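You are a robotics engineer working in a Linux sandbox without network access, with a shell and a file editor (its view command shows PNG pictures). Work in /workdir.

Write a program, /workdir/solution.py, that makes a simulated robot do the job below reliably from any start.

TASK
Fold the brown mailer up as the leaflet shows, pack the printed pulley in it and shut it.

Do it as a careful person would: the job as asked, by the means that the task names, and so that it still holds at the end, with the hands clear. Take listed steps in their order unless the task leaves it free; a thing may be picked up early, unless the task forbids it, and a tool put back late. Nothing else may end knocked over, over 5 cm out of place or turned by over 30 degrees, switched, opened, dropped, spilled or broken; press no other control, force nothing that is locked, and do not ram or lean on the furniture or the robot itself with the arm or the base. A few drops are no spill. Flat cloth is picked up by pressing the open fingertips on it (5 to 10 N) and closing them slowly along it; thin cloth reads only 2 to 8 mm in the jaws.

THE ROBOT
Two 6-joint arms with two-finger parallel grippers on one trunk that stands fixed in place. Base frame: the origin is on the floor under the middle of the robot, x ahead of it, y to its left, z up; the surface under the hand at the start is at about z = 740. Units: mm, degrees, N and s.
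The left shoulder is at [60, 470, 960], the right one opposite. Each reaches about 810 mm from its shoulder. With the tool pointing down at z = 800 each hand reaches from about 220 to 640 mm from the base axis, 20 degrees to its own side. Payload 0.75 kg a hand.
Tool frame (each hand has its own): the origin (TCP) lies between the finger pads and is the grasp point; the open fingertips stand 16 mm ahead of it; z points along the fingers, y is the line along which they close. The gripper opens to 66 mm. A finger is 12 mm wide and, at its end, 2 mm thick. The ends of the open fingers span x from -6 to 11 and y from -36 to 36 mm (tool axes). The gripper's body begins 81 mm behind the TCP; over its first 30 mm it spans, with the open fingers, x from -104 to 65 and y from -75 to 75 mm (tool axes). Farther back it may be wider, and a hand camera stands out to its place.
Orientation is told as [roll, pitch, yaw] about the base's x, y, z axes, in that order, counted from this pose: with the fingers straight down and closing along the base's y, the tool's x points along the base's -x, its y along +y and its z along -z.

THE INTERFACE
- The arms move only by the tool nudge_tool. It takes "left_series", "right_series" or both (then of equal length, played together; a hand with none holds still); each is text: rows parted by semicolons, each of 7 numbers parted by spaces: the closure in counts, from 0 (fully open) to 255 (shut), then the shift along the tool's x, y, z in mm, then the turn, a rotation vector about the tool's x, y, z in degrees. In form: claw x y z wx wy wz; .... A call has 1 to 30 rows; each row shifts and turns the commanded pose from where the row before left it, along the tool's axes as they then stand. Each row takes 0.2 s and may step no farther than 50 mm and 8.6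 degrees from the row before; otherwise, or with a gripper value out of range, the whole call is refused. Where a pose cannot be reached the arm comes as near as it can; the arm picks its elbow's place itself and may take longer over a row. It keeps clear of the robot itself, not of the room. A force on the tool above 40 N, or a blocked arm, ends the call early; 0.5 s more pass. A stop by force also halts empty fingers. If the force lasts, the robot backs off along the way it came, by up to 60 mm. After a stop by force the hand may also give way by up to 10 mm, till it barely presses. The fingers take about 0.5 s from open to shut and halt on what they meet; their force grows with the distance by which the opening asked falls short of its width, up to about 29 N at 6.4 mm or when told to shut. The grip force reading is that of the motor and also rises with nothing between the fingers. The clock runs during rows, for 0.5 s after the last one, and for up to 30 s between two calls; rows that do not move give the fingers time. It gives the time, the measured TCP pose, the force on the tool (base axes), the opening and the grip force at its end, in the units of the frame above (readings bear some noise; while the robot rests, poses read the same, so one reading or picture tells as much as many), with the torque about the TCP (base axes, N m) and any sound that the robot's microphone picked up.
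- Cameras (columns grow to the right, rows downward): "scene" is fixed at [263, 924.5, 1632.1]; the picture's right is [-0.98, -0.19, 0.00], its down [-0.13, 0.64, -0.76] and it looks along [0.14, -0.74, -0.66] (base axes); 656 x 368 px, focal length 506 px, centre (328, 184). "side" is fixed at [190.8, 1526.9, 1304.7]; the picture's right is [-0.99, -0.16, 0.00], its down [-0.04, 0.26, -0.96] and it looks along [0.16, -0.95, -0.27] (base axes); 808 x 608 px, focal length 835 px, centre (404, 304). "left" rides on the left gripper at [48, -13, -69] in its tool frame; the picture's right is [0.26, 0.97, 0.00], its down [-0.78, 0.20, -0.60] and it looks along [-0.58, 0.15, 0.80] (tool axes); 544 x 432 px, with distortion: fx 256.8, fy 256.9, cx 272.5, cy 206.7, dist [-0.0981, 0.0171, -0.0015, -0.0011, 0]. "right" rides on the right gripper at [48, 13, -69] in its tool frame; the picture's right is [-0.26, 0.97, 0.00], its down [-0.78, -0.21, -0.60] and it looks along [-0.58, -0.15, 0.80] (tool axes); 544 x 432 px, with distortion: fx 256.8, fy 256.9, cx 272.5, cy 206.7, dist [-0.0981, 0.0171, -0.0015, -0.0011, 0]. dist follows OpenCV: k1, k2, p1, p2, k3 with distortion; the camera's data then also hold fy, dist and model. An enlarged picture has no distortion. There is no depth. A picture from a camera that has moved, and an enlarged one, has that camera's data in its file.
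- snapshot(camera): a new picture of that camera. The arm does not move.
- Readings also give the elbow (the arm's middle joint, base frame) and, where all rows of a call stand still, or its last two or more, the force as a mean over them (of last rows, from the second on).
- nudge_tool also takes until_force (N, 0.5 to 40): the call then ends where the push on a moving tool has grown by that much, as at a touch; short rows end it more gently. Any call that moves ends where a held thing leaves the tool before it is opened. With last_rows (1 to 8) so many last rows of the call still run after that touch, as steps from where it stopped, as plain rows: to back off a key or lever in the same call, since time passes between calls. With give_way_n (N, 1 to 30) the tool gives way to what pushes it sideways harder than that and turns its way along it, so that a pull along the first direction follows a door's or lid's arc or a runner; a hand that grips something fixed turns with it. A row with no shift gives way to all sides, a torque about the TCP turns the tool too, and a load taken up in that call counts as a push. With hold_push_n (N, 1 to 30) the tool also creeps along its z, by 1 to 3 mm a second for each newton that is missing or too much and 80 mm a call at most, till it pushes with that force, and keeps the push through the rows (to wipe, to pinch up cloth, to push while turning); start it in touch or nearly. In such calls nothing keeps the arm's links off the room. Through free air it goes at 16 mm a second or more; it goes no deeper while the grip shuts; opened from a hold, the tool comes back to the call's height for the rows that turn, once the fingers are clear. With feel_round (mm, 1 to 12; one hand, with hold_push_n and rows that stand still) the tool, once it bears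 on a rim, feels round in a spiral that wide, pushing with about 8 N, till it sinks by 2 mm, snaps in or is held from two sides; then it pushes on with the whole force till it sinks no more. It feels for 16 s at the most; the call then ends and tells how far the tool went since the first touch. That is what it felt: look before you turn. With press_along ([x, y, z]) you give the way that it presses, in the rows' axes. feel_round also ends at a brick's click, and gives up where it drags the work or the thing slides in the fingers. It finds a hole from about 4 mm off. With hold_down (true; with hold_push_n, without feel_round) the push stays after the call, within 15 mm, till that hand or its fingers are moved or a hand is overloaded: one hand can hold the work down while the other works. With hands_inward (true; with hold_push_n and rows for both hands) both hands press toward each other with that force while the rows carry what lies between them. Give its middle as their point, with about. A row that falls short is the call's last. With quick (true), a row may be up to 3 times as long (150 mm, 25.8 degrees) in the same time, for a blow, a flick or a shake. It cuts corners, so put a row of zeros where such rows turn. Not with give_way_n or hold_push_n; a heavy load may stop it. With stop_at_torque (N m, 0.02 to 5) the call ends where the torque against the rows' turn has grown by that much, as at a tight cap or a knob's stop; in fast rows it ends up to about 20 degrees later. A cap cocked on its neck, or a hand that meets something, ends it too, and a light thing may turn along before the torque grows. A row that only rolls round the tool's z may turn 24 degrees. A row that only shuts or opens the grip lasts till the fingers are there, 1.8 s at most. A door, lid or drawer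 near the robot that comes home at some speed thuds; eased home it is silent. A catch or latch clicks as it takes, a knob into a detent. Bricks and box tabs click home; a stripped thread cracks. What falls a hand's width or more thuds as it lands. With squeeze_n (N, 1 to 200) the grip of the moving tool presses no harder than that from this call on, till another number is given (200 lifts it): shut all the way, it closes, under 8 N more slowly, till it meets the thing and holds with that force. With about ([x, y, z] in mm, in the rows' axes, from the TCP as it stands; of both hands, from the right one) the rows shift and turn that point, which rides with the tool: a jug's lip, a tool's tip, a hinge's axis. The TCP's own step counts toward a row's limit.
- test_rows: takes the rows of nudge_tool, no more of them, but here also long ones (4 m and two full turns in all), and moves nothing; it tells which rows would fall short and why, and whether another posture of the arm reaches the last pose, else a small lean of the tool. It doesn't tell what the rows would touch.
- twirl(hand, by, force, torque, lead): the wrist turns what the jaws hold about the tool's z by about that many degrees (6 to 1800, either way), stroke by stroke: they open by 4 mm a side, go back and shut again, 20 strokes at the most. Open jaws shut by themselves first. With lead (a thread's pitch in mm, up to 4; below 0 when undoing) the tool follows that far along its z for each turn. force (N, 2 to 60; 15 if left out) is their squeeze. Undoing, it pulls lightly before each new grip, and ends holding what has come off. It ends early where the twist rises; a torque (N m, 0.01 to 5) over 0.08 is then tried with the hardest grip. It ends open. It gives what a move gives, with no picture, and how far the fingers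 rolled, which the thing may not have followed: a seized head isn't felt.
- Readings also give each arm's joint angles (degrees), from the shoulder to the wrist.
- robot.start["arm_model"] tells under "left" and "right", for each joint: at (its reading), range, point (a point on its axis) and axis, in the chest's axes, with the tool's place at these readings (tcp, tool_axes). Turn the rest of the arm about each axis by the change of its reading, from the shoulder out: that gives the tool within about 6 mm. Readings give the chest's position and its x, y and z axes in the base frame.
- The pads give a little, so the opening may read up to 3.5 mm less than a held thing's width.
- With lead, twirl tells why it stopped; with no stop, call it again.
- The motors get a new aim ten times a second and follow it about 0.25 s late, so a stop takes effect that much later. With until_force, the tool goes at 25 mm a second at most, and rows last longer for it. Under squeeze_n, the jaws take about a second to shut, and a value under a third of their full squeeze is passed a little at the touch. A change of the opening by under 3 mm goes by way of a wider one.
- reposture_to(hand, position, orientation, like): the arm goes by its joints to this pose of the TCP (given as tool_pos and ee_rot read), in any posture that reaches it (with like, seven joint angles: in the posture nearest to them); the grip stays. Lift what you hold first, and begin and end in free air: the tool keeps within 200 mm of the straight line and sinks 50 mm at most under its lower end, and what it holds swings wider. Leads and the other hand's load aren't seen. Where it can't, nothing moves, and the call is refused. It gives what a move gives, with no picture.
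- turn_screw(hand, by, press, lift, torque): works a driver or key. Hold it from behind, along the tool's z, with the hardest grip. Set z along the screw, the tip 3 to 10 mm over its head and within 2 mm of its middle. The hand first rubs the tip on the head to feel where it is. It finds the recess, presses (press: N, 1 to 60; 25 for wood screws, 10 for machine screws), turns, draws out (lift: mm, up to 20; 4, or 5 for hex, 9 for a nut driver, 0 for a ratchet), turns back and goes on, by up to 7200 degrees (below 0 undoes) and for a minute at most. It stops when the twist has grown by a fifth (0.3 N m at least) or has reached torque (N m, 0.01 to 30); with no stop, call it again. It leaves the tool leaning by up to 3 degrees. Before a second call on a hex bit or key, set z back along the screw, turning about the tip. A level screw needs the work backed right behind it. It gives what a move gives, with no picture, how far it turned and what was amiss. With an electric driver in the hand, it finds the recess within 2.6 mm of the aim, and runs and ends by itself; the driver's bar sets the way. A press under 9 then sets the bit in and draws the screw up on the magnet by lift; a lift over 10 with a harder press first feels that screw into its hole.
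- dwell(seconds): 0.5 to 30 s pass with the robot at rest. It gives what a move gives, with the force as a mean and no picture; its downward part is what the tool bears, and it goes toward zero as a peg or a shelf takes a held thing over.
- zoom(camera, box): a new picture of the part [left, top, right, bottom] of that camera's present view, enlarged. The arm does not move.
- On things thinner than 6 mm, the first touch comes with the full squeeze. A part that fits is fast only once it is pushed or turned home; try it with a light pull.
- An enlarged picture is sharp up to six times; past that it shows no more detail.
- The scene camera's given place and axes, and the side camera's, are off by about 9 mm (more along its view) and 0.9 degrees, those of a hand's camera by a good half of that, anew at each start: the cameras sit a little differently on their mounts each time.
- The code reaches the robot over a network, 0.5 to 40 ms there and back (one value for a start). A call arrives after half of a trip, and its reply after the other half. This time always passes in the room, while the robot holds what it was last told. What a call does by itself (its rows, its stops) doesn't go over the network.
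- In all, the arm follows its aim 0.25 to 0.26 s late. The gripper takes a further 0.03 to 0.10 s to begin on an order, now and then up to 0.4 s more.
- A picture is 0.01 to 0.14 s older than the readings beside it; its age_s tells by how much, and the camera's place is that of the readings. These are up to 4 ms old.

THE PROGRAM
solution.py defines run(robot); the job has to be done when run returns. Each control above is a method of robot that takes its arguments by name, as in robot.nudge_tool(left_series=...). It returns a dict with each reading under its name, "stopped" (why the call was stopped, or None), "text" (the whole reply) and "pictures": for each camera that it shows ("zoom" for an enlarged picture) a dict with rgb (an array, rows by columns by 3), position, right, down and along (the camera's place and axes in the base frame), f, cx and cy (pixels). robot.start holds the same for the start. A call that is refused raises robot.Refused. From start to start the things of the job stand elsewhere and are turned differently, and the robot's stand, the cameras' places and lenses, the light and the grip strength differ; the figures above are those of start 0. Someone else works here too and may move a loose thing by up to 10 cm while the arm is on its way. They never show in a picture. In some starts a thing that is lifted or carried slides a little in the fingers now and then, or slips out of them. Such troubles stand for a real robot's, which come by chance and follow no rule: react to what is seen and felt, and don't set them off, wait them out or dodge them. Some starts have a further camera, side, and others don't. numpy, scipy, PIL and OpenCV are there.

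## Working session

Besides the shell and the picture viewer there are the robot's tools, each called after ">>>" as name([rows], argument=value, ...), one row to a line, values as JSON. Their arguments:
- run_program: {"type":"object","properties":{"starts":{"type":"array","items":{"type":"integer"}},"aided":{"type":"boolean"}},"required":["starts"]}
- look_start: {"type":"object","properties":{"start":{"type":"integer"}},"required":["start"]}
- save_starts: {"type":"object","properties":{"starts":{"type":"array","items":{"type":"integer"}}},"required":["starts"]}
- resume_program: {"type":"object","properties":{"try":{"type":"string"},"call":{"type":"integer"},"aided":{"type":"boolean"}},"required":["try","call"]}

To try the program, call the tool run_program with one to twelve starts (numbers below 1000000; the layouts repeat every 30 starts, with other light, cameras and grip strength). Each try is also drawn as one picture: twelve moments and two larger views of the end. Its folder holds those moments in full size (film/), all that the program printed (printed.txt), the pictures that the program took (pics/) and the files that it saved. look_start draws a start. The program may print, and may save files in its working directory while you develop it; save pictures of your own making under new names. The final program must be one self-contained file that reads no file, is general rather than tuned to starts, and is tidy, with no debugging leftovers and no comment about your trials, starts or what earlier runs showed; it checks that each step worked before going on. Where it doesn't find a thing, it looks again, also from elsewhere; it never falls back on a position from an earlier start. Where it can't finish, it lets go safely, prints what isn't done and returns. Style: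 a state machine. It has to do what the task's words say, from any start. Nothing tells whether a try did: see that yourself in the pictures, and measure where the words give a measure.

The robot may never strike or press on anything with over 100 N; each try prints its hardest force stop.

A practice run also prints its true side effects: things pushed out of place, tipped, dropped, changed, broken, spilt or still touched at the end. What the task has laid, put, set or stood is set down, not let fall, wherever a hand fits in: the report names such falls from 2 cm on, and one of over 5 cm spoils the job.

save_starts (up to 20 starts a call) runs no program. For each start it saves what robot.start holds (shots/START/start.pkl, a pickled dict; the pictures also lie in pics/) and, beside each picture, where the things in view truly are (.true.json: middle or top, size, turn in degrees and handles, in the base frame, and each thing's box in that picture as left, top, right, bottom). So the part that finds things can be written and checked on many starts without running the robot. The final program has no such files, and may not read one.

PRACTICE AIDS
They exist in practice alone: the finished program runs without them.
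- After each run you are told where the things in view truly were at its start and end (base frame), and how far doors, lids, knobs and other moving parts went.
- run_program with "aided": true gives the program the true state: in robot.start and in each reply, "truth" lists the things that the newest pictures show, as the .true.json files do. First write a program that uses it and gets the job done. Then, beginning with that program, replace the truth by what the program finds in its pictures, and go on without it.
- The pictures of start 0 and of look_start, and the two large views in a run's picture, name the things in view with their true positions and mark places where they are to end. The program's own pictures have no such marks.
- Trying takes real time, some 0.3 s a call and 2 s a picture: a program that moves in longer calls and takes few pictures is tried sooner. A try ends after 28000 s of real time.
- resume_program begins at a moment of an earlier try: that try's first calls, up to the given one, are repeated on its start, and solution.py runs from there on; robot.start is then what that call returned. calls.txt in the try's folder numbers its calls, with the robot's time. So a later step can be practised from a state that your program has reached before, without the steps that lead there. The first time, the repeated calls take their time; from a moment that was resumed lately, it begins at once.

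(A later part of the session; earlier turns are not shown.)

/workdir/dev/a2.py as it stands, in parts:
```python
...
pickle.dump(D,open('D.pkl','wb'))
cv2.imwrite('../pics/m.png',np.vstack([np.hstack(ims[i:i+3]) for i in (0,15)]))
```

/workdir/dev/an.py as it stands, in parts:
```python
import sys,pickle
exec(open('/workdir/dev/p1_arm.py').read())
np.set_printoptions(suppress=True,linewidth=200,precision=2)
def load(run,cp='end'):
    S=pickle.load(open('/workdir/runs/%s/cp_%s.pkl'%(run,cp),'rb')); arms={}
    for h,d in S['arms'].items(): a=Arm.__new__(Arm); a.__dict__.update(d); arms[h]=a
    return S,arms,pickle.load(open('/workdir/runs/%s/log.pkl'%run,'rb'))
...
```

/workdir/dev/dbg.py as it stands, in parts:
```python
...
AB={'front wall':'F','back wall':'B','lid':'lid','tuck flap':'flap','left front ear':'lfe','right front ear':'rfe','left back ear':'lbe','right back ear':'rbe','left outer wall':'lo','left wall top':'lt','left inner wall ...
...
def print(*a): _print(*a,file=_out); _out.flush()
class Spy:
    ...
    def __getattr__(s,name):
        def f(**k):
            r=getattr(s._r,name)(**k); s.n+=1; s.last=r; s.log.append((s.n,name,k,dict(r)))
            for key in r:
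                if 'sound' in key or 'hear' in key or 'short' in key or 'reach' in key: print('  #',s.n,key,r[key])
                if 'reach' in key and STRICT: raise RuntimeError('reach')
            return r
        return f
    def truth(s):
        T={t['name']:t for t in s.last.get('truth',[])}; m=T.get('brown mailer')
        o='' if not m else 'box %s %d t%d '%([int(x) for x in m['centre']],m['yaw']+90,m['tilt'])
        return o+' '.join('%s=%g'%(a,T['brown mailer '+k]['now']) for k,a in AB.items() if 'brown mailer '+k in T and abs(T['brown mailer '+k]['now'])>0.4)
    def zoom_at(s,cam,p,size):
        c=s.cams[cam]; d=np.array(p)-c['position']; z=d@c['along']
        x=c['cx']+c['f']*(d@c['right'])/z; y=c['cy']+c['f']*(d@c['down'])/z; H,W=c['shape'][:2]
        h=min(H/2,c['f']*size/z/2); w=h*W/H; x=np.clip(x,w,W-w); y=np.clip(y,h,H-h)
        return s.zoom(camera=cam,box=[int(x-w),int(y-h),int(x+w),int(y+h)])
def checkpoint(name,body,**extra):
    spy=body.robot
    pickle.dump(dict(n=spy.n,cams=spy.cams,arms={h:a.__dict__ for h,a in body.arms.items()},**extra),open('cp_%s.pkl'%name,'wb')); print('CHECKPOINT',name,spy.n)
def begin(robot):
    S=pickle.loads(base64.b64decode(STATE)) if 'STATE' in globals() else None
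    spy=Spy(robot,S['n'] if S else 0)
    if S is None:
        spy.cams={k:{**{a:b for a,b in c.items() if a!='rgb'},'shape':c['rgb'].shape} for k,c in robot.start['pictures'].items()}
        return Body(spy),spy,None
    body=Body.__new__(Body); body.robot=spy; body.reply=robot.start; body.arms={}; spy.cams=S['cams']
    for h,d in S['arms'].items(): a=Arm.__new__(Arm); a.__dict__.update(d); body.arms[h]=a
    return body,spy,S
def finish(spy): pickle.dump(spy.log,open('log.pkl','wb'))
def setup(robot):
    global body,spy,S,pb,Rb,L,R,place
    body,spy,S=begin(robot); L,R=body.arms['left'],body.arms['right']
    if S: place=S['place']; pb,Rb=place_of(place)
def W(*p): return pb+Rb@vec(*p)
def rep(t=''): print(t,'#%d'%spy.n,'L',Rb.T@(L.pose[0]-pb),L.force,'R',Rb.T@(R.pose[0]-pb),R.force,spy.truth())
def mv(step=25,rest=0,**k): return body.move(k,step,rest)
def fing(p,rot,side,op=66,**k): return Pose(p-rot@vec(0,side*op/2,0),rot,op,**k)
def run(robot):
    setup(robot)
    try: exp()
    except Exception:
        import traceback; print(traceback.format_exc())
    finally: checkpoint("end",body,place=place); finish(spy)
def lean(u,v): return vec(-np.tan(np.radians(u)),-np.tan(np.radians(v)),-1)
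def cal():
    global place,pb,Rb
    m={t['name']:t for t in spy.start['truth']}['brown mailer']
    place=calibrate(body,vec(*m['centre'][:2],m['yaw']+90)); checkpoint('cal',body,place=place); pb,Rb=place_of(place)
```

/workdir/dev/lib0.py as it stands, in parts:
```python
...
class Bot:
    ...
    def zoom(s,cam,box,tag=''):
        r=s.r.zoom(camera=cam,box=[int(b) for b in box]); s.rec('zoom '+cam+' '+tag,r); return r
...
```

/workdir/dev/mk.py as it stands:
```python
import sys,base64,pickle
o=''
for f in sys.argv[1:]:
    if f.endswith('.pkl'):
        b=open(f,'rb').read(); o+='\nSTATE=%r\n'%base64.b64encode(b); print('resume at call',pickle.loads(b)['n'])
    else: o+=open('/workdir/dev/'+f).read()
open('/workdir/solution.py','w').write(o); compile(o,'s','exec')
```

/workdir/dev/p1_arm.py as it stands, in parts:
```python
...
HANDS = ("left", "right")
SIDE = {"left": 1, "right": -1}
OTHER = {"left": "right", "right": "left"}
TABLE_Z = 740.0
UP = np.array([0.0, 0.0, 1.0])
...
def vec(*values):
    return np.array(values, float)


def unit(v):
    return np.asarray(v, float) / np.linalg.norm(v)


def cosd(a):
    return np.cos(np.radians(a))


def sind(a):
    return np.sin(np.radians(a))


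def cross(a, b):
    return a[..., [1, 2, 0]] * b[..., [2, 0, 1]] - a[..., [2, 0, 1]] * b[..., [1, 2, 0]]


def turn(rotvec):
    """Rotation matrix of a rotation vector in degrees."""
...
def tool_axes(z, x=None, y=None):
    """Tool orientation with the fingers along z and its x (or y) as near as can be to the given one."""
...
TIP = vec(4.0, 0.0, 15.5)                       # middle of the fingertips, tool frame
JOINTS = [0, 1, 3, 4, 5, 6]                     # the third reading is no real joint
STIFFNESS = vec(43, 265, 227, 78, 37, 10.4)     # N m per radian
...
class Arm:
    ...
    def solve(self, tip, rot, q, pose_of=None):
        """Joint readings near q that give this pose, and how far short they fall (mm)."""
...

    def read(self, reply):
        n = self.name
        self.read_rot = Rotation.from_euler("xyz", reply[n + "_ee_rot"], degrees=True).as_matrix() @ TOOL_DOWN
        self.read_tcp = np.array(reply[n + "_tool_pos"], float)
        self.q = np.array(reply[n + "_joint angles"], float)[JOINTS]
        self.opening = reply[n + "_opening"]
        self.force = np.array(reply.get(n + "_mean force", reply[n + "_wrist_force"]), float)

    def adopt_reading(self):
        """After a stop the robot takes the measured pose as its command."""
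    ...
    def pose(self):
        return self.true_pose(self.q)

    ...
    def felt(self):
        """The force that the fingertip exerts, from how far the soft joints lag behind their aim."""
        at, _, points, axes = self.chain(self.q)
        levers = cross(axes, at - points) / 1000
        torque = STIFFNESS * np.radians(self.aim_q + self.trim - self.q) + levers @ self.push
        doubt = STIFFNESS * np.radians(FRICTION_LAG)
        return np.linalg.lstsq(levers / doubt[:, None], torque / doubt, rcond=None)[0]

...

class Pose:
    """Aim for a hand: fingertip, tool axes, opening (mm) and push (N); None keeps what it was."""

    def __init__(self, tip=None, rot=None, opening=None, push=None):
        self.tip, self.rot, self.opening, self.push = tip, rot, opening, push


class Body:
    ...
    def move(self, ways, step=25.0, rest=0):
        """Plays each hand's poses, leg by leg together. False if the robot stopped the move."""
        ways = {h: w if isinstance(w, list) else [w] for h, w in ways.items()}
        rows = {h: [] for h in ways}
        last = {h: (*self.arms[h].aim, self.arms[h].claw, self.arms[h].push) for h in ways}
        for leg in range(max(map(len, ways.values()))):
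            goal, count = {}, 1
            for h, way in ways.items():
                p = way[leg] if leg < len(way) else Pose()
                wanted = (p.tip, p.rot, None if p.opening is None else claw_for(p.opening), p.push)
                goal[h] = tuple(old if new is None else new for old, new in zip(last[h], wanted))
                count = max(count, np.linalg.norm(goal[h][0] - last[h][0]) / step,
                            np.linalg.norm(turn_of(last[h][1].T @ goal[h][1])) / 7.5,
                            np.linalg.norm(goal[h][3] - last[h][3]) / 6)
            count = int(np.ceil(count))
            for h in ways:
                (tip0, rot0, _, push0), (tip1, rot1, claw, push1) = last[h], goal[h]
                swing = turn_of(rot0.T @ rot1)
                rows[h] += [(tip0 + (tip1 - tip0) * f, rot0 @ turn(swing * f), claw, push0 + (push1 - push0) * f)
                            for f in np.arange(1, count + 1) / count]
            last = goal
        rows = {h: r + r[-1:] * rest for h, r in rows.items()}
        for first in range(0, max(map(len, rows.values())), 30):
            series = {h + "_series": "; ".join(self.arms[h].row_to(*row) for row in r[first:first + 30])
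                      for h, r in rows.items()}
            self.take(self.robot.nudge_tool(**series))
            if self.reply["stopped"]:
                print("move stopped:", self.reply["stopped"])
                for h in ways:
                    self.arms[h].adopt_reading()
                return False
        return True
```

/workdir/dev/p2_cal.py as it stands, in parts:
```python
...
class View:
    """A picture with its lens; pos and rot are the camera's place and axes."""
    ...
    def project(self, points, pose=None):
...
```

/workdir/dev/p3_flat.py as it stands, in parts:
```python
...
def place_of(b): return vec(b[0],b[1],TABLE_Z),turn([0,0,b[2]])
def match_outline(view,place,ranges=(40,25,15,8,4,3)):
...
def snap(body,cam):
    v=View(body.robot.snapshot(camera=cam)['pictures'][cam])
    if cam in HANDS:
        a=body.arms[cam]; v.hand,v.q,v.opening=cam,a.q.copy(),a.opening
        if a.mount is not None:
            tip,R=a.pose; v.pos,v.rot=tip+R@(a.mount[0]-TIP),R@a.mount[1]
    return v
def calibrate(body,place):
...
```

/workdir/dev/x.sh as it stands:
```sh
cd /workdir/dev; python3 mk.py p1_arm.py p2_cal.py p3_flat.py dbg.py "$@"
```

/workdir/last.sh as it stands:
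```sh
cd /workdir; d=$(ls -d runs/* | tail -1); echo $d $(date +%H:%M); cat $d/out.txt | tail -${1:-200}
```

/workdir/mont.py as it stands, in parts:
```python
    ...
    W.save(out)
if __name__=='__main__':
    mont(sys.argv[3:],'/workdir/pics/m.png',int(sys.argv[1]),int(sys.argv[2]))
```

```bash
cd /workdir/dev; python3 - <<'E'
s=open('p1_arm.py').read()
s=s.replace('''        return np.linalg.lstsq(levers / doubt[:, None], torque / doubt, rcond=None)[0]''','''        levers, torque = levers / doubt[:, None], torque / doubt
        return np.linalg.solve(levers.T @ levers + np.eye(3) / 60, levers.T @ torque)''')
open('p1_arm.py','w').write(s)
E
cat > e10.py <<'E'
def exp():
    def rp(t): print(t,'#%d'%spy.n,Rb.T@(R.pose[0]-pb),'lag',Rb.T@(R.aim[0]-R.pose[0]),'felt',Rb.T@R.felt,R.force,spy.truth())
    e=55; R0=turn([-e,0,0])@tool_axes([sind(15),cosd(15),0],x=[-1,0,0])
    ear=lambda r: vec(-76,-85-r*cosd(e),1.5+r*sind(e))
    P=lambda p,r=R0,op=None: Pose(W(*p),Rb@r,op)
    mv(right=[P((-76,-130,35),op=40),P((-76,-130,18))],rest=2); rp('a')
    mv(right=[P((-76,-112,19)),P(ear(25))],step=8); rp('b')
    mv(right=P(ear(25),op=0),rest=4); rp('grip'); print(R.opening)
    c=vec(-54,0,1.5)
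    for w in range(5,51,5):
        T=turn([0,w,0]); mv(right=P(c+T@(ear(25)-c),T@R0),step=3); rp(w)
    spy.zoom_at('scene',W(-76,-80,30),300)
    mv(right=Pose(opening=40),rest=3); rp('open')
    mv(right=P(c+T@(ear(80)-c),T@R0)); rp('away')
    spy.zoom_at('scene',W(-76,-80,30),300)
E
sh x.sh e10.py ../runs/014_start1/cp_up.pkl
```

```text
resume at call 32
```

>>> resume_program(try="014_start1", call=32, aided=true)

```text
start 1: the program ran to its end; ended at 60 s after 17 calls; force stops 0; side effects: po box is still touched; picture: runs/017_start1/film.png
truly, at the start (base frame, mm): brown mailer middle [393.0, 18.0, 741.0], turned -96.0 degrees; printed pulley middle [562.0, 301.0, 756.0], turned 72.0 degrees; brown mailer inside top [397.0, 17.0, 743.0], turned -96.0 degrees; brown mailer right front ear middle [304.0, -83.0, 741.0], turned to -0.0 degrees (shut 90.0, open 0.0); brown mailer right outer wall middle [382.0, -97.0, 741.0], turned to -0.0 degrees (shut 90.0, open 0.0); brown mailer right wall top middle [379.0, -127.0, 741.0], turned to 0.0 degrees (shut 90.0, open 0.0); brown mailer right inner wall middle [376.0, -156.0, 741.0], turned to 0.0 degrees (shut 90.0, open 0.0); brown mailer front wall middle [313.0, 25.0, 741.0], turned to 0.0 degrees (shut 90.0, open 0.0); brown mailer right back ear middle [461.0, -98.0, 741.0], turned to 0.0 degrees (shut 90.0, open 0.0); brown mailer back wall middle [473.0, 10.0, 741.0], turned to -0.0 degrees (shut 90.0, open 0.0); brown mailer left inner wall middle [410.0, 191.0, 741.0], turned to 0.0 degrees (shut 90.0, open 0.0); brown mailer left wall top middle [407.0, 162.0, 741.0], turned to 0.0 degrees (shut 90.0, open 0.0); brown mailer left front ear middle [325.0, 133.0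, 741.0], turned to -0.0 degrees (shut 90.0, open 0.0); brown mailer left outer wall middle [404.0, 132.0, 741.0], turned to -0.0 degrees (shut 90.0, open 0.0); brown mailer right lid wing middle [543.0, -94.0, 741.0], turned to 0.0 degrees (shut 90.0, open 0.0); brown mailer lid middle [552.0, 2.0, 741.0], turned to -0.0 degrees (shut 90.0, open 0.0)
truly, at the end (base frame, mm): brown mailer middle [393.0, 17.0, 741.0], turned -96.0 degrees; printed pulley middle [562.0, 301.0, 756.0], turned 72.0 degrees; brown mailer inside top [397.0, 16.0, 743.0], turned -96.0 degrees; brown mailer right wall top middle [379.0, -127.0, 742.0], turned to -0.0 degrees (shut 90.0, open 0.0); brown mailer front wall middle [315.0, 25.0, 751.0], turned to 20.6 degrees (shut 90.0, open 0.0); brown mailer right outer wall middle [382.0, -98.0, 742.0], turned to 0.0 degrees (shut 90.0, open 0.0); brown mailer right inner wall middle [376.0, -156.0, 742.0], turned to -0.0 degrees (shut 90.0, open 0.0); brown mailer right front ear middle [310.0, -81.0, 761.0], turned to 28.8 degrees (shut 90.0, open 0.0); brown mailer back wall middle [474.0, 9.0, 742.0], turned to -0.0 degrees (shut 90.0, open 0.0); brown mailer left outer wall middle [405.0, 131.0, 742.0], turned to 0.0 degrees (shut 90.0, open 0.0); brown mailer right back ear middle [461.0, -99.0, 742.0], turned to -0.0 degrees (shut 90.0, open 0.0); brown mailer left front ear middle [327.0, 132.0, 750.0], turned to 0.0 degrees (shut 90.0, open 0.0); brown mailer left back ear middle [483.0, 117.0, 742.0], turned to 0.0 degrees (shut 90.0, open 0.0); brown mailer left wall top middle [407.0, 161.0, 742.0], turned to -0.0 degrees (shut 90.0, open 0.0); brown mailer left inner wall middle [410.0, 190.0, 742.0], turned to -0.0 degrees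 (shut 90.0, open 0.0); brown mailer lid middle [552.0, 1.0, 742.0], turned to -0.0 degrees (shut 90.0, open 0.0)
truly, parts that move: brown mailer right front ear turns from 90 (shut) to 0 (open) degrees: -0 at the start, -0 to 55.8 on the way, 28.8 at the end; brown mailer right outer wall turns from 90 (shut) to 0 (open) degrees: -0 at the start, -0 to -0 on the way, 0 at the end; brown mailer right wall top turns from 90 (shut) to 0 (open) degrees: 0 at the start, 0 to 0 on the way, -0 at the end; brown mailer right inner wall turns from 90 (shut) to 0 (open) degrees: 0 at the start, 0 to 0 on the way, -0 at the end; brown mailer front wall turns from 90 (shut) to 0 (open) degrees: 0 at the start, 0 to 48 on the way, 20.6 at the end; brown mailer right back ear turns from 90 (shut) to 0 (open) degrees: 0 at the start, 0 to 0 on the way, -0 at the end; brown mailer back wall turns from 90 (shut) to 0 (open) degrees: -0 at the start, -0 to -0 on the way, -0 at the end; brown mailer left inner wall turns from 90 (shut) to 0 (open) degrees: 0 at the start, 0 to 0 on the way, -0 at the end
```

```bash
sh /workdir/last.sh
```

```text
runs/017_start1 15:32
a #33 [ -72.2 -123.8   21. ] lag [-3.8 -6.2 -3. ] felt [-2.5 -4.   3.6] [0.7 0.2 1.4] box [393, 17, 741] -6 t0 rfe=20.1
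b #34 [-74.5 -99.6  21.9] lag [-1.5  0.3  0.1] felt [ 1.5  2.6 -4.5] [-2.  -4.5  1.3] box [393, 17, 741] -6 t0 rfe=33
grip #35 [ -74.  -100.7   20.7] lag [-2.   1.3  1.2] felt [-0.1  0.4 -0.9] [-2.7 -7.3  4.5] box [393, 17, 741] -6 t0 rfe=55.8
2.2
5 #36 [ -71.3 -100.3   22.7] lag [-2.9  1.   1.1] felt [-1.2 -1.3  1.5] [ 0.5  0.6 -4.3] box [393, 17, 741] -6 t0 F=4.8 rfe=55
10 #37 [-70.3 -99.5  24.9] lag [-1.9  0.2  0.6] felt [-4.3 -7.8  1.2] [-2.7 -3.6  1.4] box [393, 17, 741] -6 t0 F=9.6 rfe=55.3
15 #38 [ -67.7 -100.3   25.3] lag [-2.3  1.   1.6] felt [ 0.4  1.6 -0.1] [-2.3 -2.  -0.7] box [393, 17, 741] -6 t0 F=14.7 rfe=55.3
20 #39 [ -65.9 -100.    26.6] lag [-1.8  0.6  1.7] felt [-1.7 -2.8 -3.6] [-2.8 -2.3 -0.8] box [393, 17, 741] -6 t0 F=19.3 rfe=55.1
25 #40 [ -64.1 -100.2   27.5] lag [-1.2  0.9  1.8] felt [-0.6 -0.8  0.6] [-2.3 -2.2 -2. ] box [393, 17, 741] -6 t0 F=24 rfe=55.1
30 #41 [ -61.7 -100.4   28.2] lag [-1.2  1.1  2. ] felt [-0.8 -1.3  1.8] [-3.  -1.8 -2.7] box [393, 17, 741] -6 t0 F=28.6 rfe=55.1
35 #42 [ -58.9 -100.4   28.4] lag [-1.4  1.   2.4] felt [0.  0.6 1.7] [-3.8 -2.3 -1.3] box [393, 17, 741] -6 t0 F=33.7 rfe=55.2
40 #43 [ -57.  -100.9   28.6] lag [-0.7  1.5  2.7] felt [-1.  -1.6  1.6] [-2.7 -0.9 -3.6] box [393, 17, 741] -6 t0 F=38.3 rfe=54.8
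45 #44 [ -54.4 -100.2   29.4] lag [-0.7  0.9  2.1] felt [-0.4 -0.6  1.8] [-4.1 -1.3 -1.9] box [393, 17, 741] -6 t0 F=43.3 rfe=54.9
50 #45 [ -52.3 -100.    29.1] lag [-0.2  0.6  2.4] felt [ 0.1 -0.   3. ] [-3.6 -1.6 -3. ] box [393, 17, 741] -6 t0 F=48 rfe=55
open #47 [ -52.9 -100.    31. ] lag [0.4 0.6 0.5] felt [0.8 1.5 0.5] [-3.6 -2.3  0.2] box [393, 17, 741] -6 t0 F=20.8 rfe=41.5
away #48 [ -17.  -131.4   60.2] lag [-0.9  0.5  0.3] felt [-0.1  0.3 -0.9] [-1.3 -1.4 -2.3] box [393, 17, 741] -6 t0 F=20.6 rfe=28.8
CHECKPOINT end 49
```

```bash
cd /workdir; cat > dev/t2.py <<'E'
import json,glob,pickle
exec(open('/workdir/dev/p1_arm.py').read()); exec(open('/workdir/dev/p2_cal.py').read())
def truth(n):
    T={}
    for f in glob.glob('/workdir/shots/%d/pics/*.true.json'%n):
        for t in json.load(open(f))['things']: T[t['name']]=t
    return T
if __name__=='__main__':
  tiles=[]
  for n in range(20):
    T=truth(n); m=T['brown mailer']; p=T['printed pulley']; yaw=m['yaw']+90
    d=turn([0,0,-yaw])@(np.array(p['centre'])-m['centre'])
    print(n,m['centre'][:2],yaw,'pulley',p['centre'][:2],'rel',d[:2].round(),round(np.hypot(*d[:2])))
    S=pickle.load(open('shots/%d/start.pkl'%n,'rb'))
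    X,Y=np.meshgrid(np.arange(900,100,-3.),np.arange(480,-480,-3.),indexing='ij'); P=np.dstack([X,Y,0*X+740])
    out=np.zeros(X.shape+(3,),np.float32); best=np.zeros(X.shape)
    for k in('scene','side'):
        v=View(S['pictures'][k]); px=v.project(P).astype(np.float32); im=cv2.remap(v.rgb,px[...,0],px[...,1],cv2.INTER_LINEAR).astype(np.float32)
        sc=np.abs(im[...,0]-im[...,2])+.05*im.max(2); ok=sc>best; out[ok]=im[ok]; best[ok]=sc[ok]
    out=out.astype(np.uint8); cv2.line(out,(0,240),(320,240),(255,0,0)); cv2.circle(out,(160,int((900-385)/3)),3,(255,255,0),-1); cv2.putText(out,str(n),(5,20),0,.7,(255,255,0),2); tiles.append(out)
  cv2.imwrite('pics/m.png',np.vstack([np.hstack(tiles[i:i+5]) for i in range(0,20,5)])[...,::-1])
E
python3 dev/t2.py
```

```text
0 [392.0, -29.0] -20.0 pulley [548.0, 286.0] rel [ 39. 349.] 352
1 [393.0, 18.0] -6.0 pulley [562.0, 301.0] rel [138. 299.] 330
2 [368.0, 38.0] -11.0 pulley [513.0, 294.0] rel [ 93. 279.] 294
3 [394.0, -90.0] -5.0 pulley [688.0, 227.0] rel [265. 341.] 432
4 [387.0, 31.0] 22.0 pulley [435.0, 298.0] rel [145. 230.] 271
5 [295.0, 33.0] 3.0 pulley [517.0, 298.0] rel [236. 253.] 346
6 [353.0, 70.0] -32.0 pulley [520.0, 292.0] rel [ 24. 277.] 278
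7 [300.0, -136.0] -27.0 pulley [533.0, 20.0] rel [137. 245.] 280
8 [370.0, -92.0] -50.0 pulley [593.0, 118.0] rel [-18. 306.] 306
9 [330.0, -1.0] 0.0 pulley [509.0, 341.0] rel [179. 342.] 386
10 [298.0, 44.0] 3.0 pulley [494.0, 281.0] rel [208. 226.] 308
11 [282.0, 23.0] -24.0 pulley [491.0, 320.0] rel [ 70. 356.] 363
12 [352.0, 64.0] 9.0 pulley [443.0, 292.0] rel [126. 211.] 245
13 [365.0, -38.0] -2.0 pulley [452.0, 310.0] rel [ 75. 351.] 359
14 [257.0, -7.0] -2.0 pulley [449.0, 318.0] rel [181. 332.] 377
15 [260.0, 38.0] 15.0 pulley [498.0, 308.0] rel [300. 199.] 360
16 [355.0, 66.0] 8.0 pulley [345.0, 341.0] rel [ 28. 274.] 275
17 [356.0, -59.0] -13.0 pulley [495.0, 294.0] rel [ 56. 375.] 379
18 [300.0, -10.0] -16.0 pulley [296.0, 298.0] rel [-89. 295.] 308
19 [362.0, -54.0] 3.0 pulley [619.0, 280.0] rel [274. 320.] 421
```

View /workdir/pics/m.png

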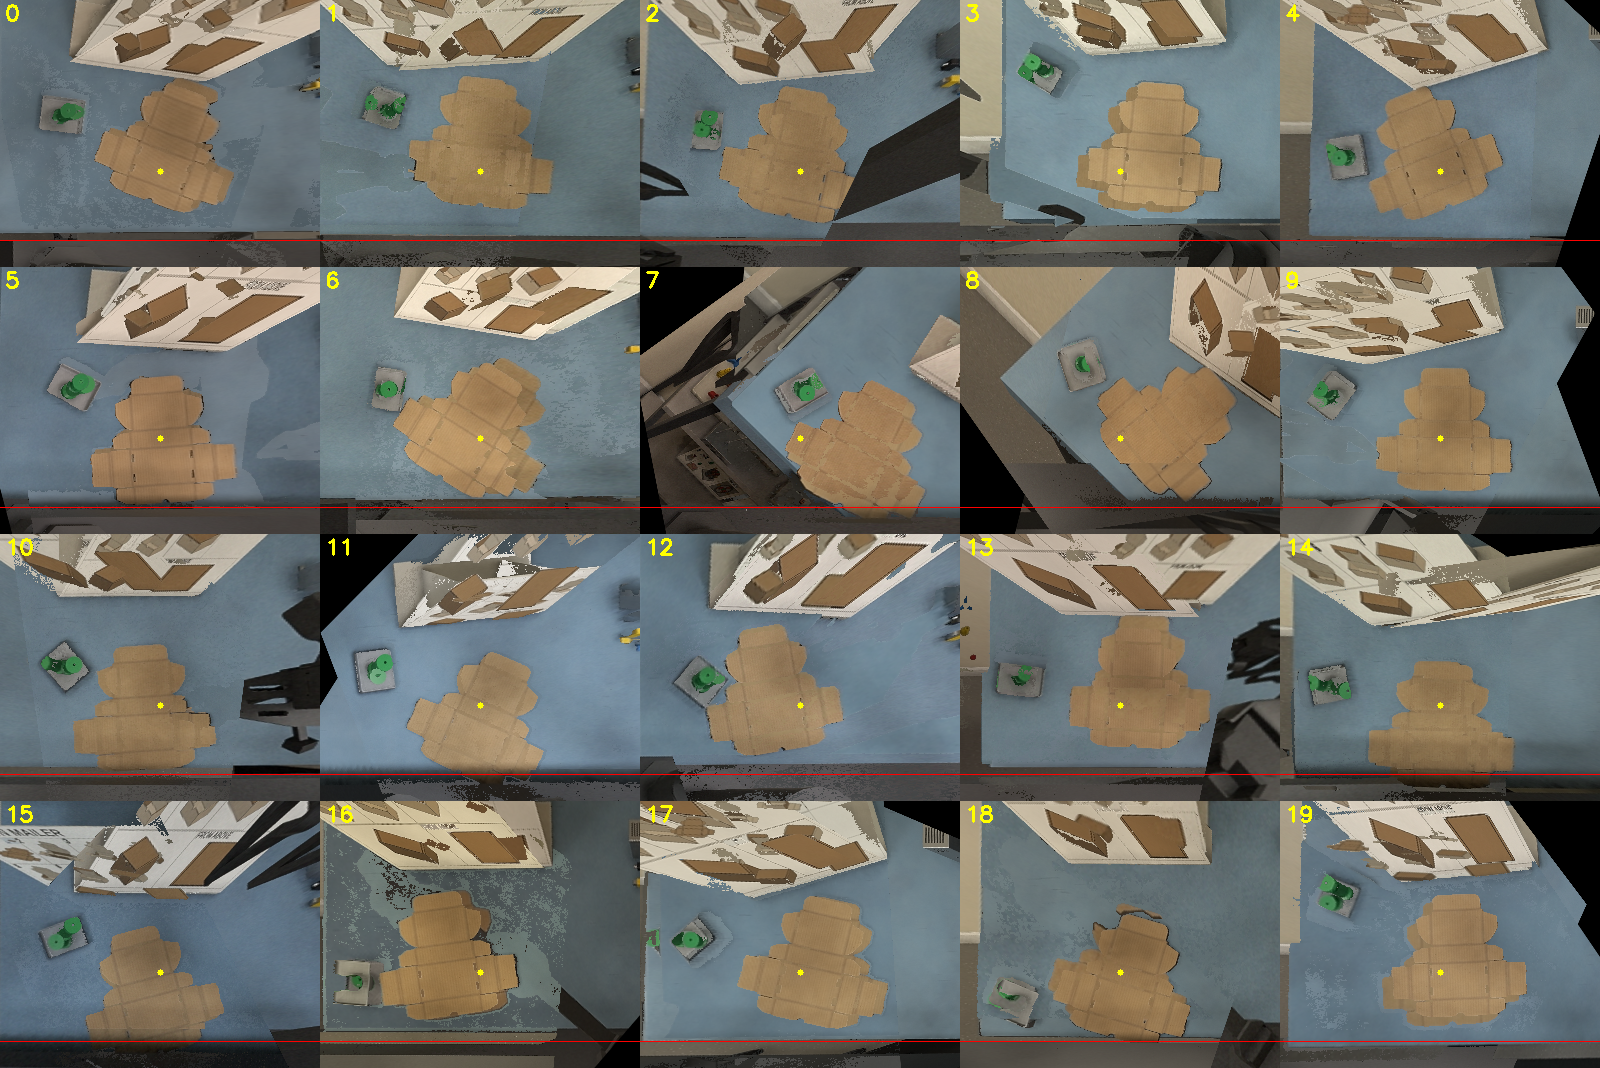

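```bash
cd /workdir/dev; python3 - <<'E'
s=open('p1_arm.py').read()
s=s.replace('''    def read(self, reply):''','''    def within_reach(self, tip, rot):
        """These tool axes, leaned toward the shoulder as far as the arm needs to reach tip."""
        for _ in range(80):
            if np.linalg.norm(tip - rot @ WRIST_TO_TIP - self.shoulder) < REACH:
                break
            rot = turn(unit(cross(rot[:, 2], tip - self.shoulder))) @ rot
        return rot

    def read(self, reply):''',1)
s=s.replace('''JOINTS = [0''','''WRIST_TO_TIP = vec(4.0, 0.0, 215.5)
REACH = 585.0                                   # from the shoulder to the wrist, with a margin
JOINTS = [0''',1)
s=s.replace('''class Pose:''','''class Trouble(Exception):
    """A step did not go as planned."""


class Pose:''',1)
s=s.replace('''                goal[h] = tuple(old if new is None else new for old, new in zip(last[h], wanted))
''','''                tip, rot, claw, push = (old if new is None else new for old, new in zip(last[h], wanted))
                goal[h] = (tip, self.arms[h].within_reach(tip, rot), claw, push)
''')
a=s.index('            if self.reply["stopped"]:\n                print("move')
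s=s[:a]+'''            stop = self.reply["stopped"] or next((key for key in self.reply if "out of reach" in key), None)
            if stop:
                for arm in self.arms.values():
                    arm.adopt_reading()
                raise Trouble(stop)

    def settle(self, hand, tolerance=0.7):
        """In free air, trims the command till the fingertip rests on its aim."""
        arm = self.arms[hand]
        for attempt in range(4):
            if np.linalg.norm(arm.aim[0] - arm.pose[0]) < tolerance:
                break
            miss = arm.aim_q - arm.q
            turned = miss * arm.slack < 0
            arm.trim = np.clip(arm.trim + np.clip(miss, -0.3, 0.3) * np.where(turned, 0.3, 0.8), -0.6, 0.6)
            arm.slack = np.where(np.abs(miss) > 0.07, np.sign(miss), arm.slack)
            self.move({hand: Pose()})
'''
s=s.replace(' False if the robot stopped the move.','')
open('p1_arm.py','w').write(s)
E
cat > p4_box.py <<'E'

# ---------------------------------------------------------------- the mailer

# The blank's own frame: origin under the middle of its floor, u toward the lid, v to the left.
MID = 1.5                                       # half the card's thickness; the creases lie there


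def mirrored(half):
    return half + [(u, -v) for u, v in half[::-1] if v]


def blank_panels():
    """For each panel: its parent, a point of its crease, the way it runs from there, its outline."""
    panels = {
        "floor": (None, None, None, mirrored([(-54, 88.4), (54.2, 88.4)])),
        "front": ("floor", (-54, 0), (-1, 0),
                  mirrored([(-97, 0), (-98, 4.5), (-101, 8.3), (-107, 10.3), (-107, 85), (-54, 85)])),
        "back": ("floor", (54.2, 0), (1, 0), mirrored([(54.2, 85), (107.1, 85)])),
        "lid": ("back", (107.1, 0), (1, 0), mirrored([(107.1, 77.3), (211.6, 77.3)])),
        "flap": ("lid", (211.6, 0), (1, 0),
                 mirrored([(211.6, 72.5), (238, 72.3), (247, 70), (254, 64.5), (258, 58), (259, 50)]))}
    ear = [(105, 85), (103.5, 112), (90.5, 136), (62, 136), (58.3, 132), (56.5, 85)]
    for hand, s in SIDE.items():
        for name, parent, crease, outline in (
                ("front ear", "front", 85, [(-u, v) for u, v in ear]),
                ("back ear", "back", 85, ear[::-1]),
                ("outer", "floor", 88.4, [(-55.5, 88.4), (-55.5, 141.3), (55.5, 141.3), (55.5, 88.4)]),
                ("top", hand + " outer", 141.3, [(-51, 141.3), (-50.5, 148), (50.5, 148), (51, 141.3)]),
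                ("inner", hand + " top", 148, [(-50.5, 148), (-48.5, 200), (48.5, 200), (50.5, 148)]),
                ("wing", "lid", 77.3,
                 [(110, 77.3), (114.8, 91), (123, 101), (134, 110), (155, 121.5), (191, 121.5), (205, 77.3)])):
            panels[hand + " " + name] = (parent, (0, s * crease), (0, s), [(u, s * v) for u, v in outline][::s])
    return panels


PANELS = blank_panels()


class Mailer:
    """Where the mailer lies (x, y, yaw) and how far each crease is folded."""

    def __init__(self, place, angles=None):
        self.place = np.array(place, float)
        self.angles = dict(angles or {name: 0.0 for name in PANELS})
        self.frames = {"floor": (turn([0, 0, place[2]]), vec(place[0], place[1], TABLE_Z))}
        self.axes = self.frames["floor"][0]

    def folded(self, angles):
        return Mailer(self.place, {**self.angles, **angles})

    def frame(self, name):
        if name not in self.frames:
            parent, crease, way, _ = PANELS[name]
            rot, shift = self.frame(parent)
            fold, pivot = turn(self.angles[name] * vec(way[1], -way[0], 0)), vec(*crease, MID)
            self.frames[name] = rot @ fold, shift + rot @ (pivot - fold @ pivot)
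        return self.frames[name]

    def at(self, u, v, z, panel="floor"):
        """Where the point is now that lies at u, v, z while the blank is flat and rides on this panel."""
        rot, shift = self.frame(panel)
        return rot @ vec(u, v, z) + shift

    def tool(self, lean_u, lean_v, x):
        """Tool axes with the wrist leaning toward u and v by these degrees and x near that way."""
        return self.axes @ tool_axes(-vec(*np.tan(np.radians([lean_u, lean_v])), 1), x=[*x, 0])
E
cat > p5_job.py <<'E'

# ---------------------------------------------------------------- the job

NO_PUSH = np.zeros(3)


def finger_at(point, rot, toward, opening, push=NO_PUSH):
    """Pose that puts on point the tip of the finger which lies toward that direction."""
    y = rot[:, 1] * np.sign(rot[:, 1] @ toward)
    return Pose(point - y * opening / 2, rot, opening, push)


class Job:
    def __init__(self, body, box):
        self.body, self.arms, self.box = body, body.arms, box

    def go(self, hand, way, step=25.0, rest=0):
        self.body.move({hand: way}, step, rest)

    def travel(self, goals, height):
        """Brings hands to their poses by way of this height over the table."""
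        ways = {}
        for hand, goal in goals.items():
            tip = self.arms[hand].aim[0]
            ways[hand] = [Pose(push=NO_PUSH), Pose(vec(*tip[:2], max(tip[2], TABLE_Z + height))),
                          Pose(vec(*goal.tip[:2], max(goal.tip[2], TABLE_Z + height)), goal.rot, goal.opening), goal]
        self.body.move(ways, 30)

    def hold(self, hand, u, v, lean_u, lean_v, force, height=30):
        """Presses the card to the table with both fingers."""
        box, s = self.box, SIDE[hand]
        self.travel({hand: Pose(box.at(u, s * v, 14), box.tool(lean_u, s * lean_v, (0, s)), 60)}, height)
        self.go(hand, [Pose(box.at(u, s * v, 5)), Pose(push=-force * UP)], 4)

    def drag(self, place):
        box = self.box
        u = np.clip(350 - box.place[0], 0, 150)

        def on(box, s, z, force=0):
            return Pose(box.at(u, s * 68, z), box.tool(0, s * 25, (0, s)), 0, -force * UP)

        self.travel({h: on(box, s, 14) for h, s in SIDE.items()}, 40)
        self.body.move({h: [on(box, s, 5), on(box, s, 5, 5)] for h, s in SIDE.items()}, 4)
        between = [Mailer(box.place + (place - box.place) * f, box.angles) for f in np.linspace(0.2, 1, 5)]
        self.body.move({h: [on(b, s, 5, 5) for b in between] for h, s in SIDE.items()}, 8)
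        rep('dragged')
        self.box = between[-1]
        self.body.move({h: [on(self.box, s, 5), on(self.box, s, 20)] for h, s in SIDE.items()}, 3)

    def lift_edge(self, hand, panel, u, v):
        """Presses a fingertip on the cut edge of a flat panel and lifts it by friction."""
        box, s = self.box, SIDE[hand]
        rot, out = box.tool(0, s * 20, (-1, 0)), box.axes[:, 1] * s
        self.travel({hand: finger_at(box.at(u, s * (v + 12), 12), rot, out, 66)}, 30)
        self.go(hand, finger_at(box.at(u, s * (v + 10), 5), rot, out, 66), 4)
        self.body.settle(hand)
        self.go(hand, [finger_at(box.at(u, s * (v + d), 2.2), rot, out, 66) for d in (6, -2)], 2)
        rep('edge', hand)
        way = [finger_at(box.at(u, s * v, MID), rot, out, 66, -4 * out)]
        for angle in range(0, 41, 5):
            b = box.folded({panel: angle})
            way.append(finger_at(b.at(u, s * v, MID, panel), rot, out, 66, b.frame(panel)[0] @ vec(0, -s * (8 if angle < 30 else 4), 1)))
        self.go(hand, way, 3)
        rep('lifted', hand)
        self.go(hand, [Pose(push=NO_PUSH), finger_at(b.at(u, s * (v + 15), MID, panel), rot, out, 66)], 8)
        rep('released', hand)

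    def raise_by_ear(self, hand, wall, angle, skew):
        box, s, e = self.box, SIDE[hand], PANELS[wall][2][0]
        ear = hand + " " + wall + " ear"

        def on_ear(angle, v, opening):
            b = box.folded({ear: 55, wall: angle})
            return Pose(b.at(e * 76, s * v, MID, ear), b.frame(ear)[0] @ tool_axes([-e * sind(skew), -s * cosd(skew), 0], x=[-1, 0, 0]), opening)

        rot, out = on_ear(0, 110, 40).rot, box.axes[:, 1] * s
        self.go(hand, finger_at(box.at(e * 76, s * 146, 22), rot, out, 44))
        self.go(hand, [finger_at(box.at(e * 76, s * 146, 8), rot, out, 44), finger_at(box.at(e * 76, s * 130, 7), rot, out, 44), on_ear(0, 110, 44)], 8)
        self.go(hand, Pose(opening=0), rest=3)
        rep('grip %g' % self.arms[hand].opening, hand)
        self.go(hand, [on_ear(a, 110, 0) for a in np.linspace(0, angle, 12)[1:]])
        rep('raised', hand)
        self.go(hand, Pose(opening=40), rest=3)
        self.go(hand, on_ear(angle, 165, 40))
        rep('away', hand)

    def fold_back(self, hand):
        box, s = self.box, SIDE[hand]
        self.hold(OTHER[hand], 0, 165, 0, 35, 10)

        def under(angle, v=108):
            p = box.folded({"back": angle, "lid": 0}).at(165, s * v, -6, "lid")
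            return Pose(vec(*p[:2], max(p[2], TABLE_Z + 6)), box.tool(0, s * 40, (-1, 0)), 0)

        self.go(hand, [Pose(box.at(40, s * 170, 60)), under(0, 170), under(0, 135)])
        self.go(hand, [under(0)], 8)
        for a0, a1 in ((10, 50), (60, 90), (100, 130), (140, 170)):
            self.go(hand, [under(a) for a in range(a0, a1 + 1, 10)], 22)
            rep(a1, hand)
        self.go(hand, [under(a) for a in range(160, 59, -10)] + [under(60, 170)], 22)
        rep('rel', hand)
E
python3 - <<'E'
s=open('/workdir/dev/dbg.py').read()
a=s.index('def setup(robot)')
s=s[:a]+'''def setup(robot):
    global body,spy,S,L,R,J
    body,spy,S=begin(robot); L,R=body.arms['left'],body.arms['right']
    J=Job(body,Mailer(S['place'],S.get('angles')) if S else None)
def loc(p): return J.box.axes.T@(p-J.box.at(0,0,0))
def rep(t='',h=None):
    print(t,'#%d'%spy.n,*['%s %s lag %s'%(k[0].upper(),loc(a.pose[0]),J.box.axes.T@(a.aim[0]-a.pose[0])) for k,a in body.arms.items() if h in(None,k)],spy.truth())
def cp(name): checkpoint(name,body,place=J.box.place,angles=J.box.angles)
def sync():
    T={t['name']:t for t in spy.last.get('truth',[])}
    J.box=J.box.folded({k.replace(' wall top',' top').replace(' wall','').replace('lid wing','wing').replace('tuck ',''):T['brown mailer '+k]['now'] for k in AB if 'brown mailer '+k in T})
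def pic(size=330,z=50,cams=('scene','side')):
    for c in cams: spy.zoom_at(c,J.box.at(0,0,z),size)
def run(robot):
    setup(robot)
    try: exp()
    except Exception:
        import traceback; print(traceback.format_exc()[-700:]); print(spy.last['text'][:300]); rep('fail'); pic()
    finally: cp("end"); finish(spy)
def cal():
    m={t['name']:t for t in spy.start['truth']}['brown mailer']
    J.box=Mailer(calibrate(body,vec(*m['centre'][:2],m['yaw']+90))); cp('cal')
def flat_look():
    b=J.box
    J.travel({h:Pose(b.at(0,s*110,100),b.tool(0,s*20,(-1,0)),66) for h,s in SIDE.items()},30)
    M=[(v,match_outline(v,b.place)) for v in [snap(body,h) for h in HANDS]]
    def res(x):
        pb,Rb=place_of(x); return np.concatenate([((v.project(P@Rb.T+pb)-hit)*nn).sum(1) for v,(P,hit,nn) in M])
    J.box=Mailer(least_squares(res,b.place).x); print('place',J.box.place)
'''
s=s.replace("                if 'reach' in key and STRICT: raise RuntimeError('reach')\n","")
open('/workdir/dev/dbg.py','w').write(s)
E
echo 'cd /workdir/dev; python3 mk.py p1_arm.py p2_cal.py p3_flat.py p4_box.py p5_job.py dbg.py "$@"' > x.sh
cat > e.py <<'E'
def exp():
    J.drag(vec(370,-10,0)); rep('up'); flat_look(); cp('placed')
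    J.hold('left',10,10,0,40,20); rep('hold')
    J.lift_edge('right','right back ear',76,136)
    J.raise_by_ear('right','back',55,0); cp('backup')
    J.fold_back('right'); pic(400,80)
E
sh x.sh e.py ../runs/009_start1/cp_cal.pkl
```

```text
resume at call 20
```

>>> resume_program(try="009_start1", call=20, aided=true)

```text
start 1: the program ran to its end; ended at 57 s after 23 calls; force stops 1, the hardest at 40 N; side effects: po box is still touched; picture: runs/018_start1/film.png
truly, at the start (base frame, mm): brown mailer middle [393.0, 18.0, 741.0], turned -96.0 degrees; printed pulley middle [562.0, 301.0, 756.0], turned 72.0 degrees; brown mailer inside top [397.0, 17.0, 743.0], turned -96.0 degrees; brown mailer right front ear middle [304.0, -83.0, 741.0], turned to -0.0 degrees (shut 90.0, open 0.0); brown mailer right outer wall middle [382.0, -97.0, 741.0], turned to -0.0 degrees (shut 90.0, open 0.0); brown mailer right wall top middle [379.0, -127.0, 741.0], turned to 0.0 degrees (shut 90.0, open 0.0); brown mailer right inner wall middle [376.0, -156.0, 741.0], turned to 0.0 degrees (shut 90.0, open 0.0); brown mailer front wall middle [313.0, 25.0, 741.0], turned to 0.0 degrees (shut 90.0, open 0.0); brown mailer right back ear middle [461.0, -98.0, 741.0], turned to 0.0 degrees (shut 90.0, open 0.0); brown mailer back wall middle [473.0, 10.0, 741.0], turned to -0.0 degrees (shut 90.0, open 0.0); brown mailer left inner wall middle [410.0, 191.0, 741.0], turned to 0.0 degrees (shut 90.0, open 0.0); brown mailer left wall top middle [407.0, 162.0, 741.0], turned to 0.0 degrees (shut 90.0, open 0.0); brown mailer left front ear middle [325.0, 133.0, 741.0], turned to -0.0 degrees (shut 90.0, open 0.0); brown mailer left outer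 wall middle [404.0, 132.0, 741.0], turned to -0.0 degrees (shut 90.0, open 0.0); brown mailer right lid wing middle [543.0, -94.0, 741.0], turned to 0.0 degrees (shut 90.0, open 0.0); brown mailer lid middle [552.0, 2.0, 741.0], turned to -0.0 degrees (shut 90.0, open 0.0)
truly, at the end (base frame, mm): brown mailer middle [377.0, -2.0, 741.0], turned -91.0 degrees; printed pulley middle [562.0, 301.0, 756.0], turned 72.0 degrees; brown mailer inside top [381.0, -2.0, 743.0], turned -91.0 degrees; brown mailer right back ear middle [454.0, -112.0, 743.0], turned to 4.2 degrees (shut 90.0, open 0.0); brown mailer back wall middle [458.0, -4.0, 742.0], turned to 0.0 degrees (shut 90.0, open 0.0); brown mailer right outer wall middle [375.0, -117.0, 742.0], turned to 0.2 degrees (shut 90.0, open 0.0); brown mailer right wall top middle [374.0, -147.0, 742.0], turned to -0.0 degrees (shut 90.0, open 0.0); brown mailer right lid wing middle [536.0, -102.0, 742.0], turned to 0.0 degrees (shut 90.0, open 0.0); brown mailer right inner wall middle [373.0, -176.0, 742.0], turned to -0.0 degrees (shut 90.0, open 0.0); brown mailer front wall middle [297.0, 0.0, 742.0], turned to 0.2 degrees (shut 90.0, open 0.0); brown mailer left outer wall middle [380.0, 113.0, 742.0], turned to 0.3 degrees (shut 90.0, open 0.0); brown mailer left back ear middle [459.0, 105.0, 742.0], turned to 0.1 degrees (shut 90.0, open 0.0); brown mailer left wall top middle [380.0, 143.0, 742.0], turned to -0.0 degrees (shut 90.0, open 0.0); brown mailer left front ear middle [300.0, 108.0, 742.0], turned to 0.0 degrees (shut 90.0, open 0.0); brown mailer lid middle [537.0, -6.0, 742.0], turned to 0.0 degrees (shut 90.0, open 0.0); brown mailer right front ear middle [296.0, -109.0, 742.0], turned to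 0.4 degrees (shut 90.0, open 0.0)
truly, parts that move: brown mailer right front ear turns from 90 (shut) to 0 (open) degrees: -0 at the start, -0 to 0.4 on the way, 0.4 at the end; brown mailer right outer wall turns from 90 (shut) to 0 (open) degrees: -0 at the start, -0 to 0.2 on the way, 0.2 at the end; brown mailer right wall top turns from 90 (shut) to 0 (open) degrees: 0 at the start, 0 to 0 on the way, -0 at the end; brown mailer right inner wall turns from 90 (shut) to 0 (open) degrees: 0 at the start, 0 to 0 on the way, -0 at the end; brown mailer front wall turns from 90 (shut) to 0 (open) degrees: 0 at the start, 0 to 0.2 on the way, 0.2 at the end; brown mailer right back ear turns from 90 (shut) to 0 (open) degrees: 0 at the start, 0 to 4.9 on the way, 4.2 at the end; brown mailer back wall turns from 90 (shut) to 0 (open) degrees: -0 at the start, -0 to -0 on the way, 0 at the end; brown mailer left inner wall turns from 90 (shut) to 0 (open) degrees: 0 at the start, 0 to 0 on the way, -0 at the end
```

```bash
sh /workdir/last.sh
```

```text
runs/018_start1 15:38
dragged #23 L [-24.6  43.3   4.9] lag [-5.  -6.6  0.1] R [-16.3 -99.8   5.4] lag [-0.5  1.2 -0.4] box [374, -4, 741] -3 t0 
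up #24 L [-2.  68.5 17.1] lag [ 2.  -0.5  2.9] R [ -1.4 -71.1  18.1] lag [1.4 3.1 1.9] box [374, -4, 742] -3 t0 
place [377.2  -3.5  -3. ]
CHECKPOINT placed 27
hold #29 L [12.4 10.3  4.7] lag [-2.4 -0.3  0.3] R [  -0.9 -119.2  101. ] lag [-0.2  2.4 -1. ] box [374, -5, 741] -3 t0 
edge #36 R [  75.8 -104.7   12.6] lag [0.2 1.7 0.8] box [374, -5, 741] -3 t0 
lifted #37 R [ 61.5 -80.2  42.4] lag [ 14.5 -12.9   3.2] box [375, -4, 741] -3 t0 rbe=4.9
released #38 R [  74.7 -106.8   51.4] lag [1.3 2.3 3.8] box [375, -4, 741] -3 t0 rbe=4.9
 "solution.py", line 660, in run
    try: exp()
         ~~~^^
  File "solution.py", line 678, in exp
    J.raise_by_ear('right','back',55,0); cp('backup')
    ~~~~~~~~~~~~~~^^^^^^^^^^^^^^^^^^^^^
  File "solution.py", line 584, in raise_by_ear
    self.go(hand, Pose(opening=0), rest=3)
    ~~~~~~~^^^^^^^^^^^^^^^^^^^^^^^^^^^^^^^
  File "solution.py", line 523, in go
    self.body.move({hand: way}, step, rest)
    ~~~~~~~~~~~~~~^^^^^^^^^^^^^^^^^^^^^^^^^
  File "solution.py", line 263, in move
    raise Trouble(stop)
<run_path>.Trouble: stopped in row 1 (left hand): the force on the tool passed its limit at 40 N (the readings are from after the stop); the commanded pose is now the measured one

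clock: 57.1
left_tool_pos: [392.1, 15.8, 760.0]
left_ee_rot: [-3.4, -39.6, -86.0]
left_wrist_force: [-1.1, 0.6, 2.8]
left_mean force: [-2.59, 4.07, 21.25]
left_torque: [0.03, -0.06, -0.02]
left_opening: 60.2
left_finger_force: 0.4
left_joint angles: [44.3, 45.8, 0.0, 89.4, 63.3, 31.5, -95.0]
left_el
fail #41 L [14.5 11.8  5.2] lag [0. 0. 0.] R [  82.6 -113.1   16.7] lag [0. 0. 0.] box [377, -2, 741] -1 t0 rbe=4.2
CHECKPOINT end 43
```

```bash
cd /workdir/dev; cat > e.py <<'E'
def exp():
    J.hold('left',10,10,0,40,15); rep('hold')
    self=J; hand='right'; u,v=76,136; panel='right back ear'
    box, s = self.box, SIDE[hand]
    rot, out = box.tool(0, s * 20, (-1, 0)), box.axes[:, 1] * s
    def rp(t):
        tip,r=R.pose; y=r[:,1]*np.sign(r[:,1]@out); p=loc(tip+y*33); T={t['name']:t for t in spy.last['truth']}; a=T['brown mailer '+panel]['now']
        print(t,p,'a',a,'r %.1f o %.2f'%((-p[1]-85)*cosd(a)+(p[2]-1.5)*sind(a),(p[2]-1.5)*cosd(a)-(-p[1]-85)*sind(a)),'felt',box.axes.T@R.felt,R.force,'dq',R.aim_q-R.q,'slack',R.slack,L.force)
        return tip+y*33
    self.travel({hand: finger_at(box.at(u, s * (v + 12), 12), rot, out, 66)}, 30)
    self.go(hand, finger_at(box.at(u, s * (v + 10), 5), rot, out, 66), 4)
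    self.body.settle(hand); print(R.trim)
    self.go(hand, [finger_at(box.at(u, s * (v + d), 2.2), rot, out, 66) for d in (6, -2)], 2); p=rp('edge')
    px=snap(body,'right').project(p)
    def z(): spy.zoom(camera='right',box=[int(px[0]-45),int(px[1]-36),int(px[0]+45),int(px[1]+36)])
    z()
    self.go(hand,finger_at(box.at(u, s * v, MID), rot, out, 66, -4 * out)); rp('4N')
    for angle in range(0, 41, 4):
        b = box.folded({panel: angle})
        self.go(hand,finger_at(b.at(u, s * v, MID, panel), rot, out, 66, b.frame(panel)[0] @ vec(0, -s * 8, 1)),3); rp(angle)
        if angle in(0,8,12,16,20,24,32): z()
E
sh x.sh e.py ../runs/018_start1/cp_placed.pkl
```

```text
resume at call 27
```

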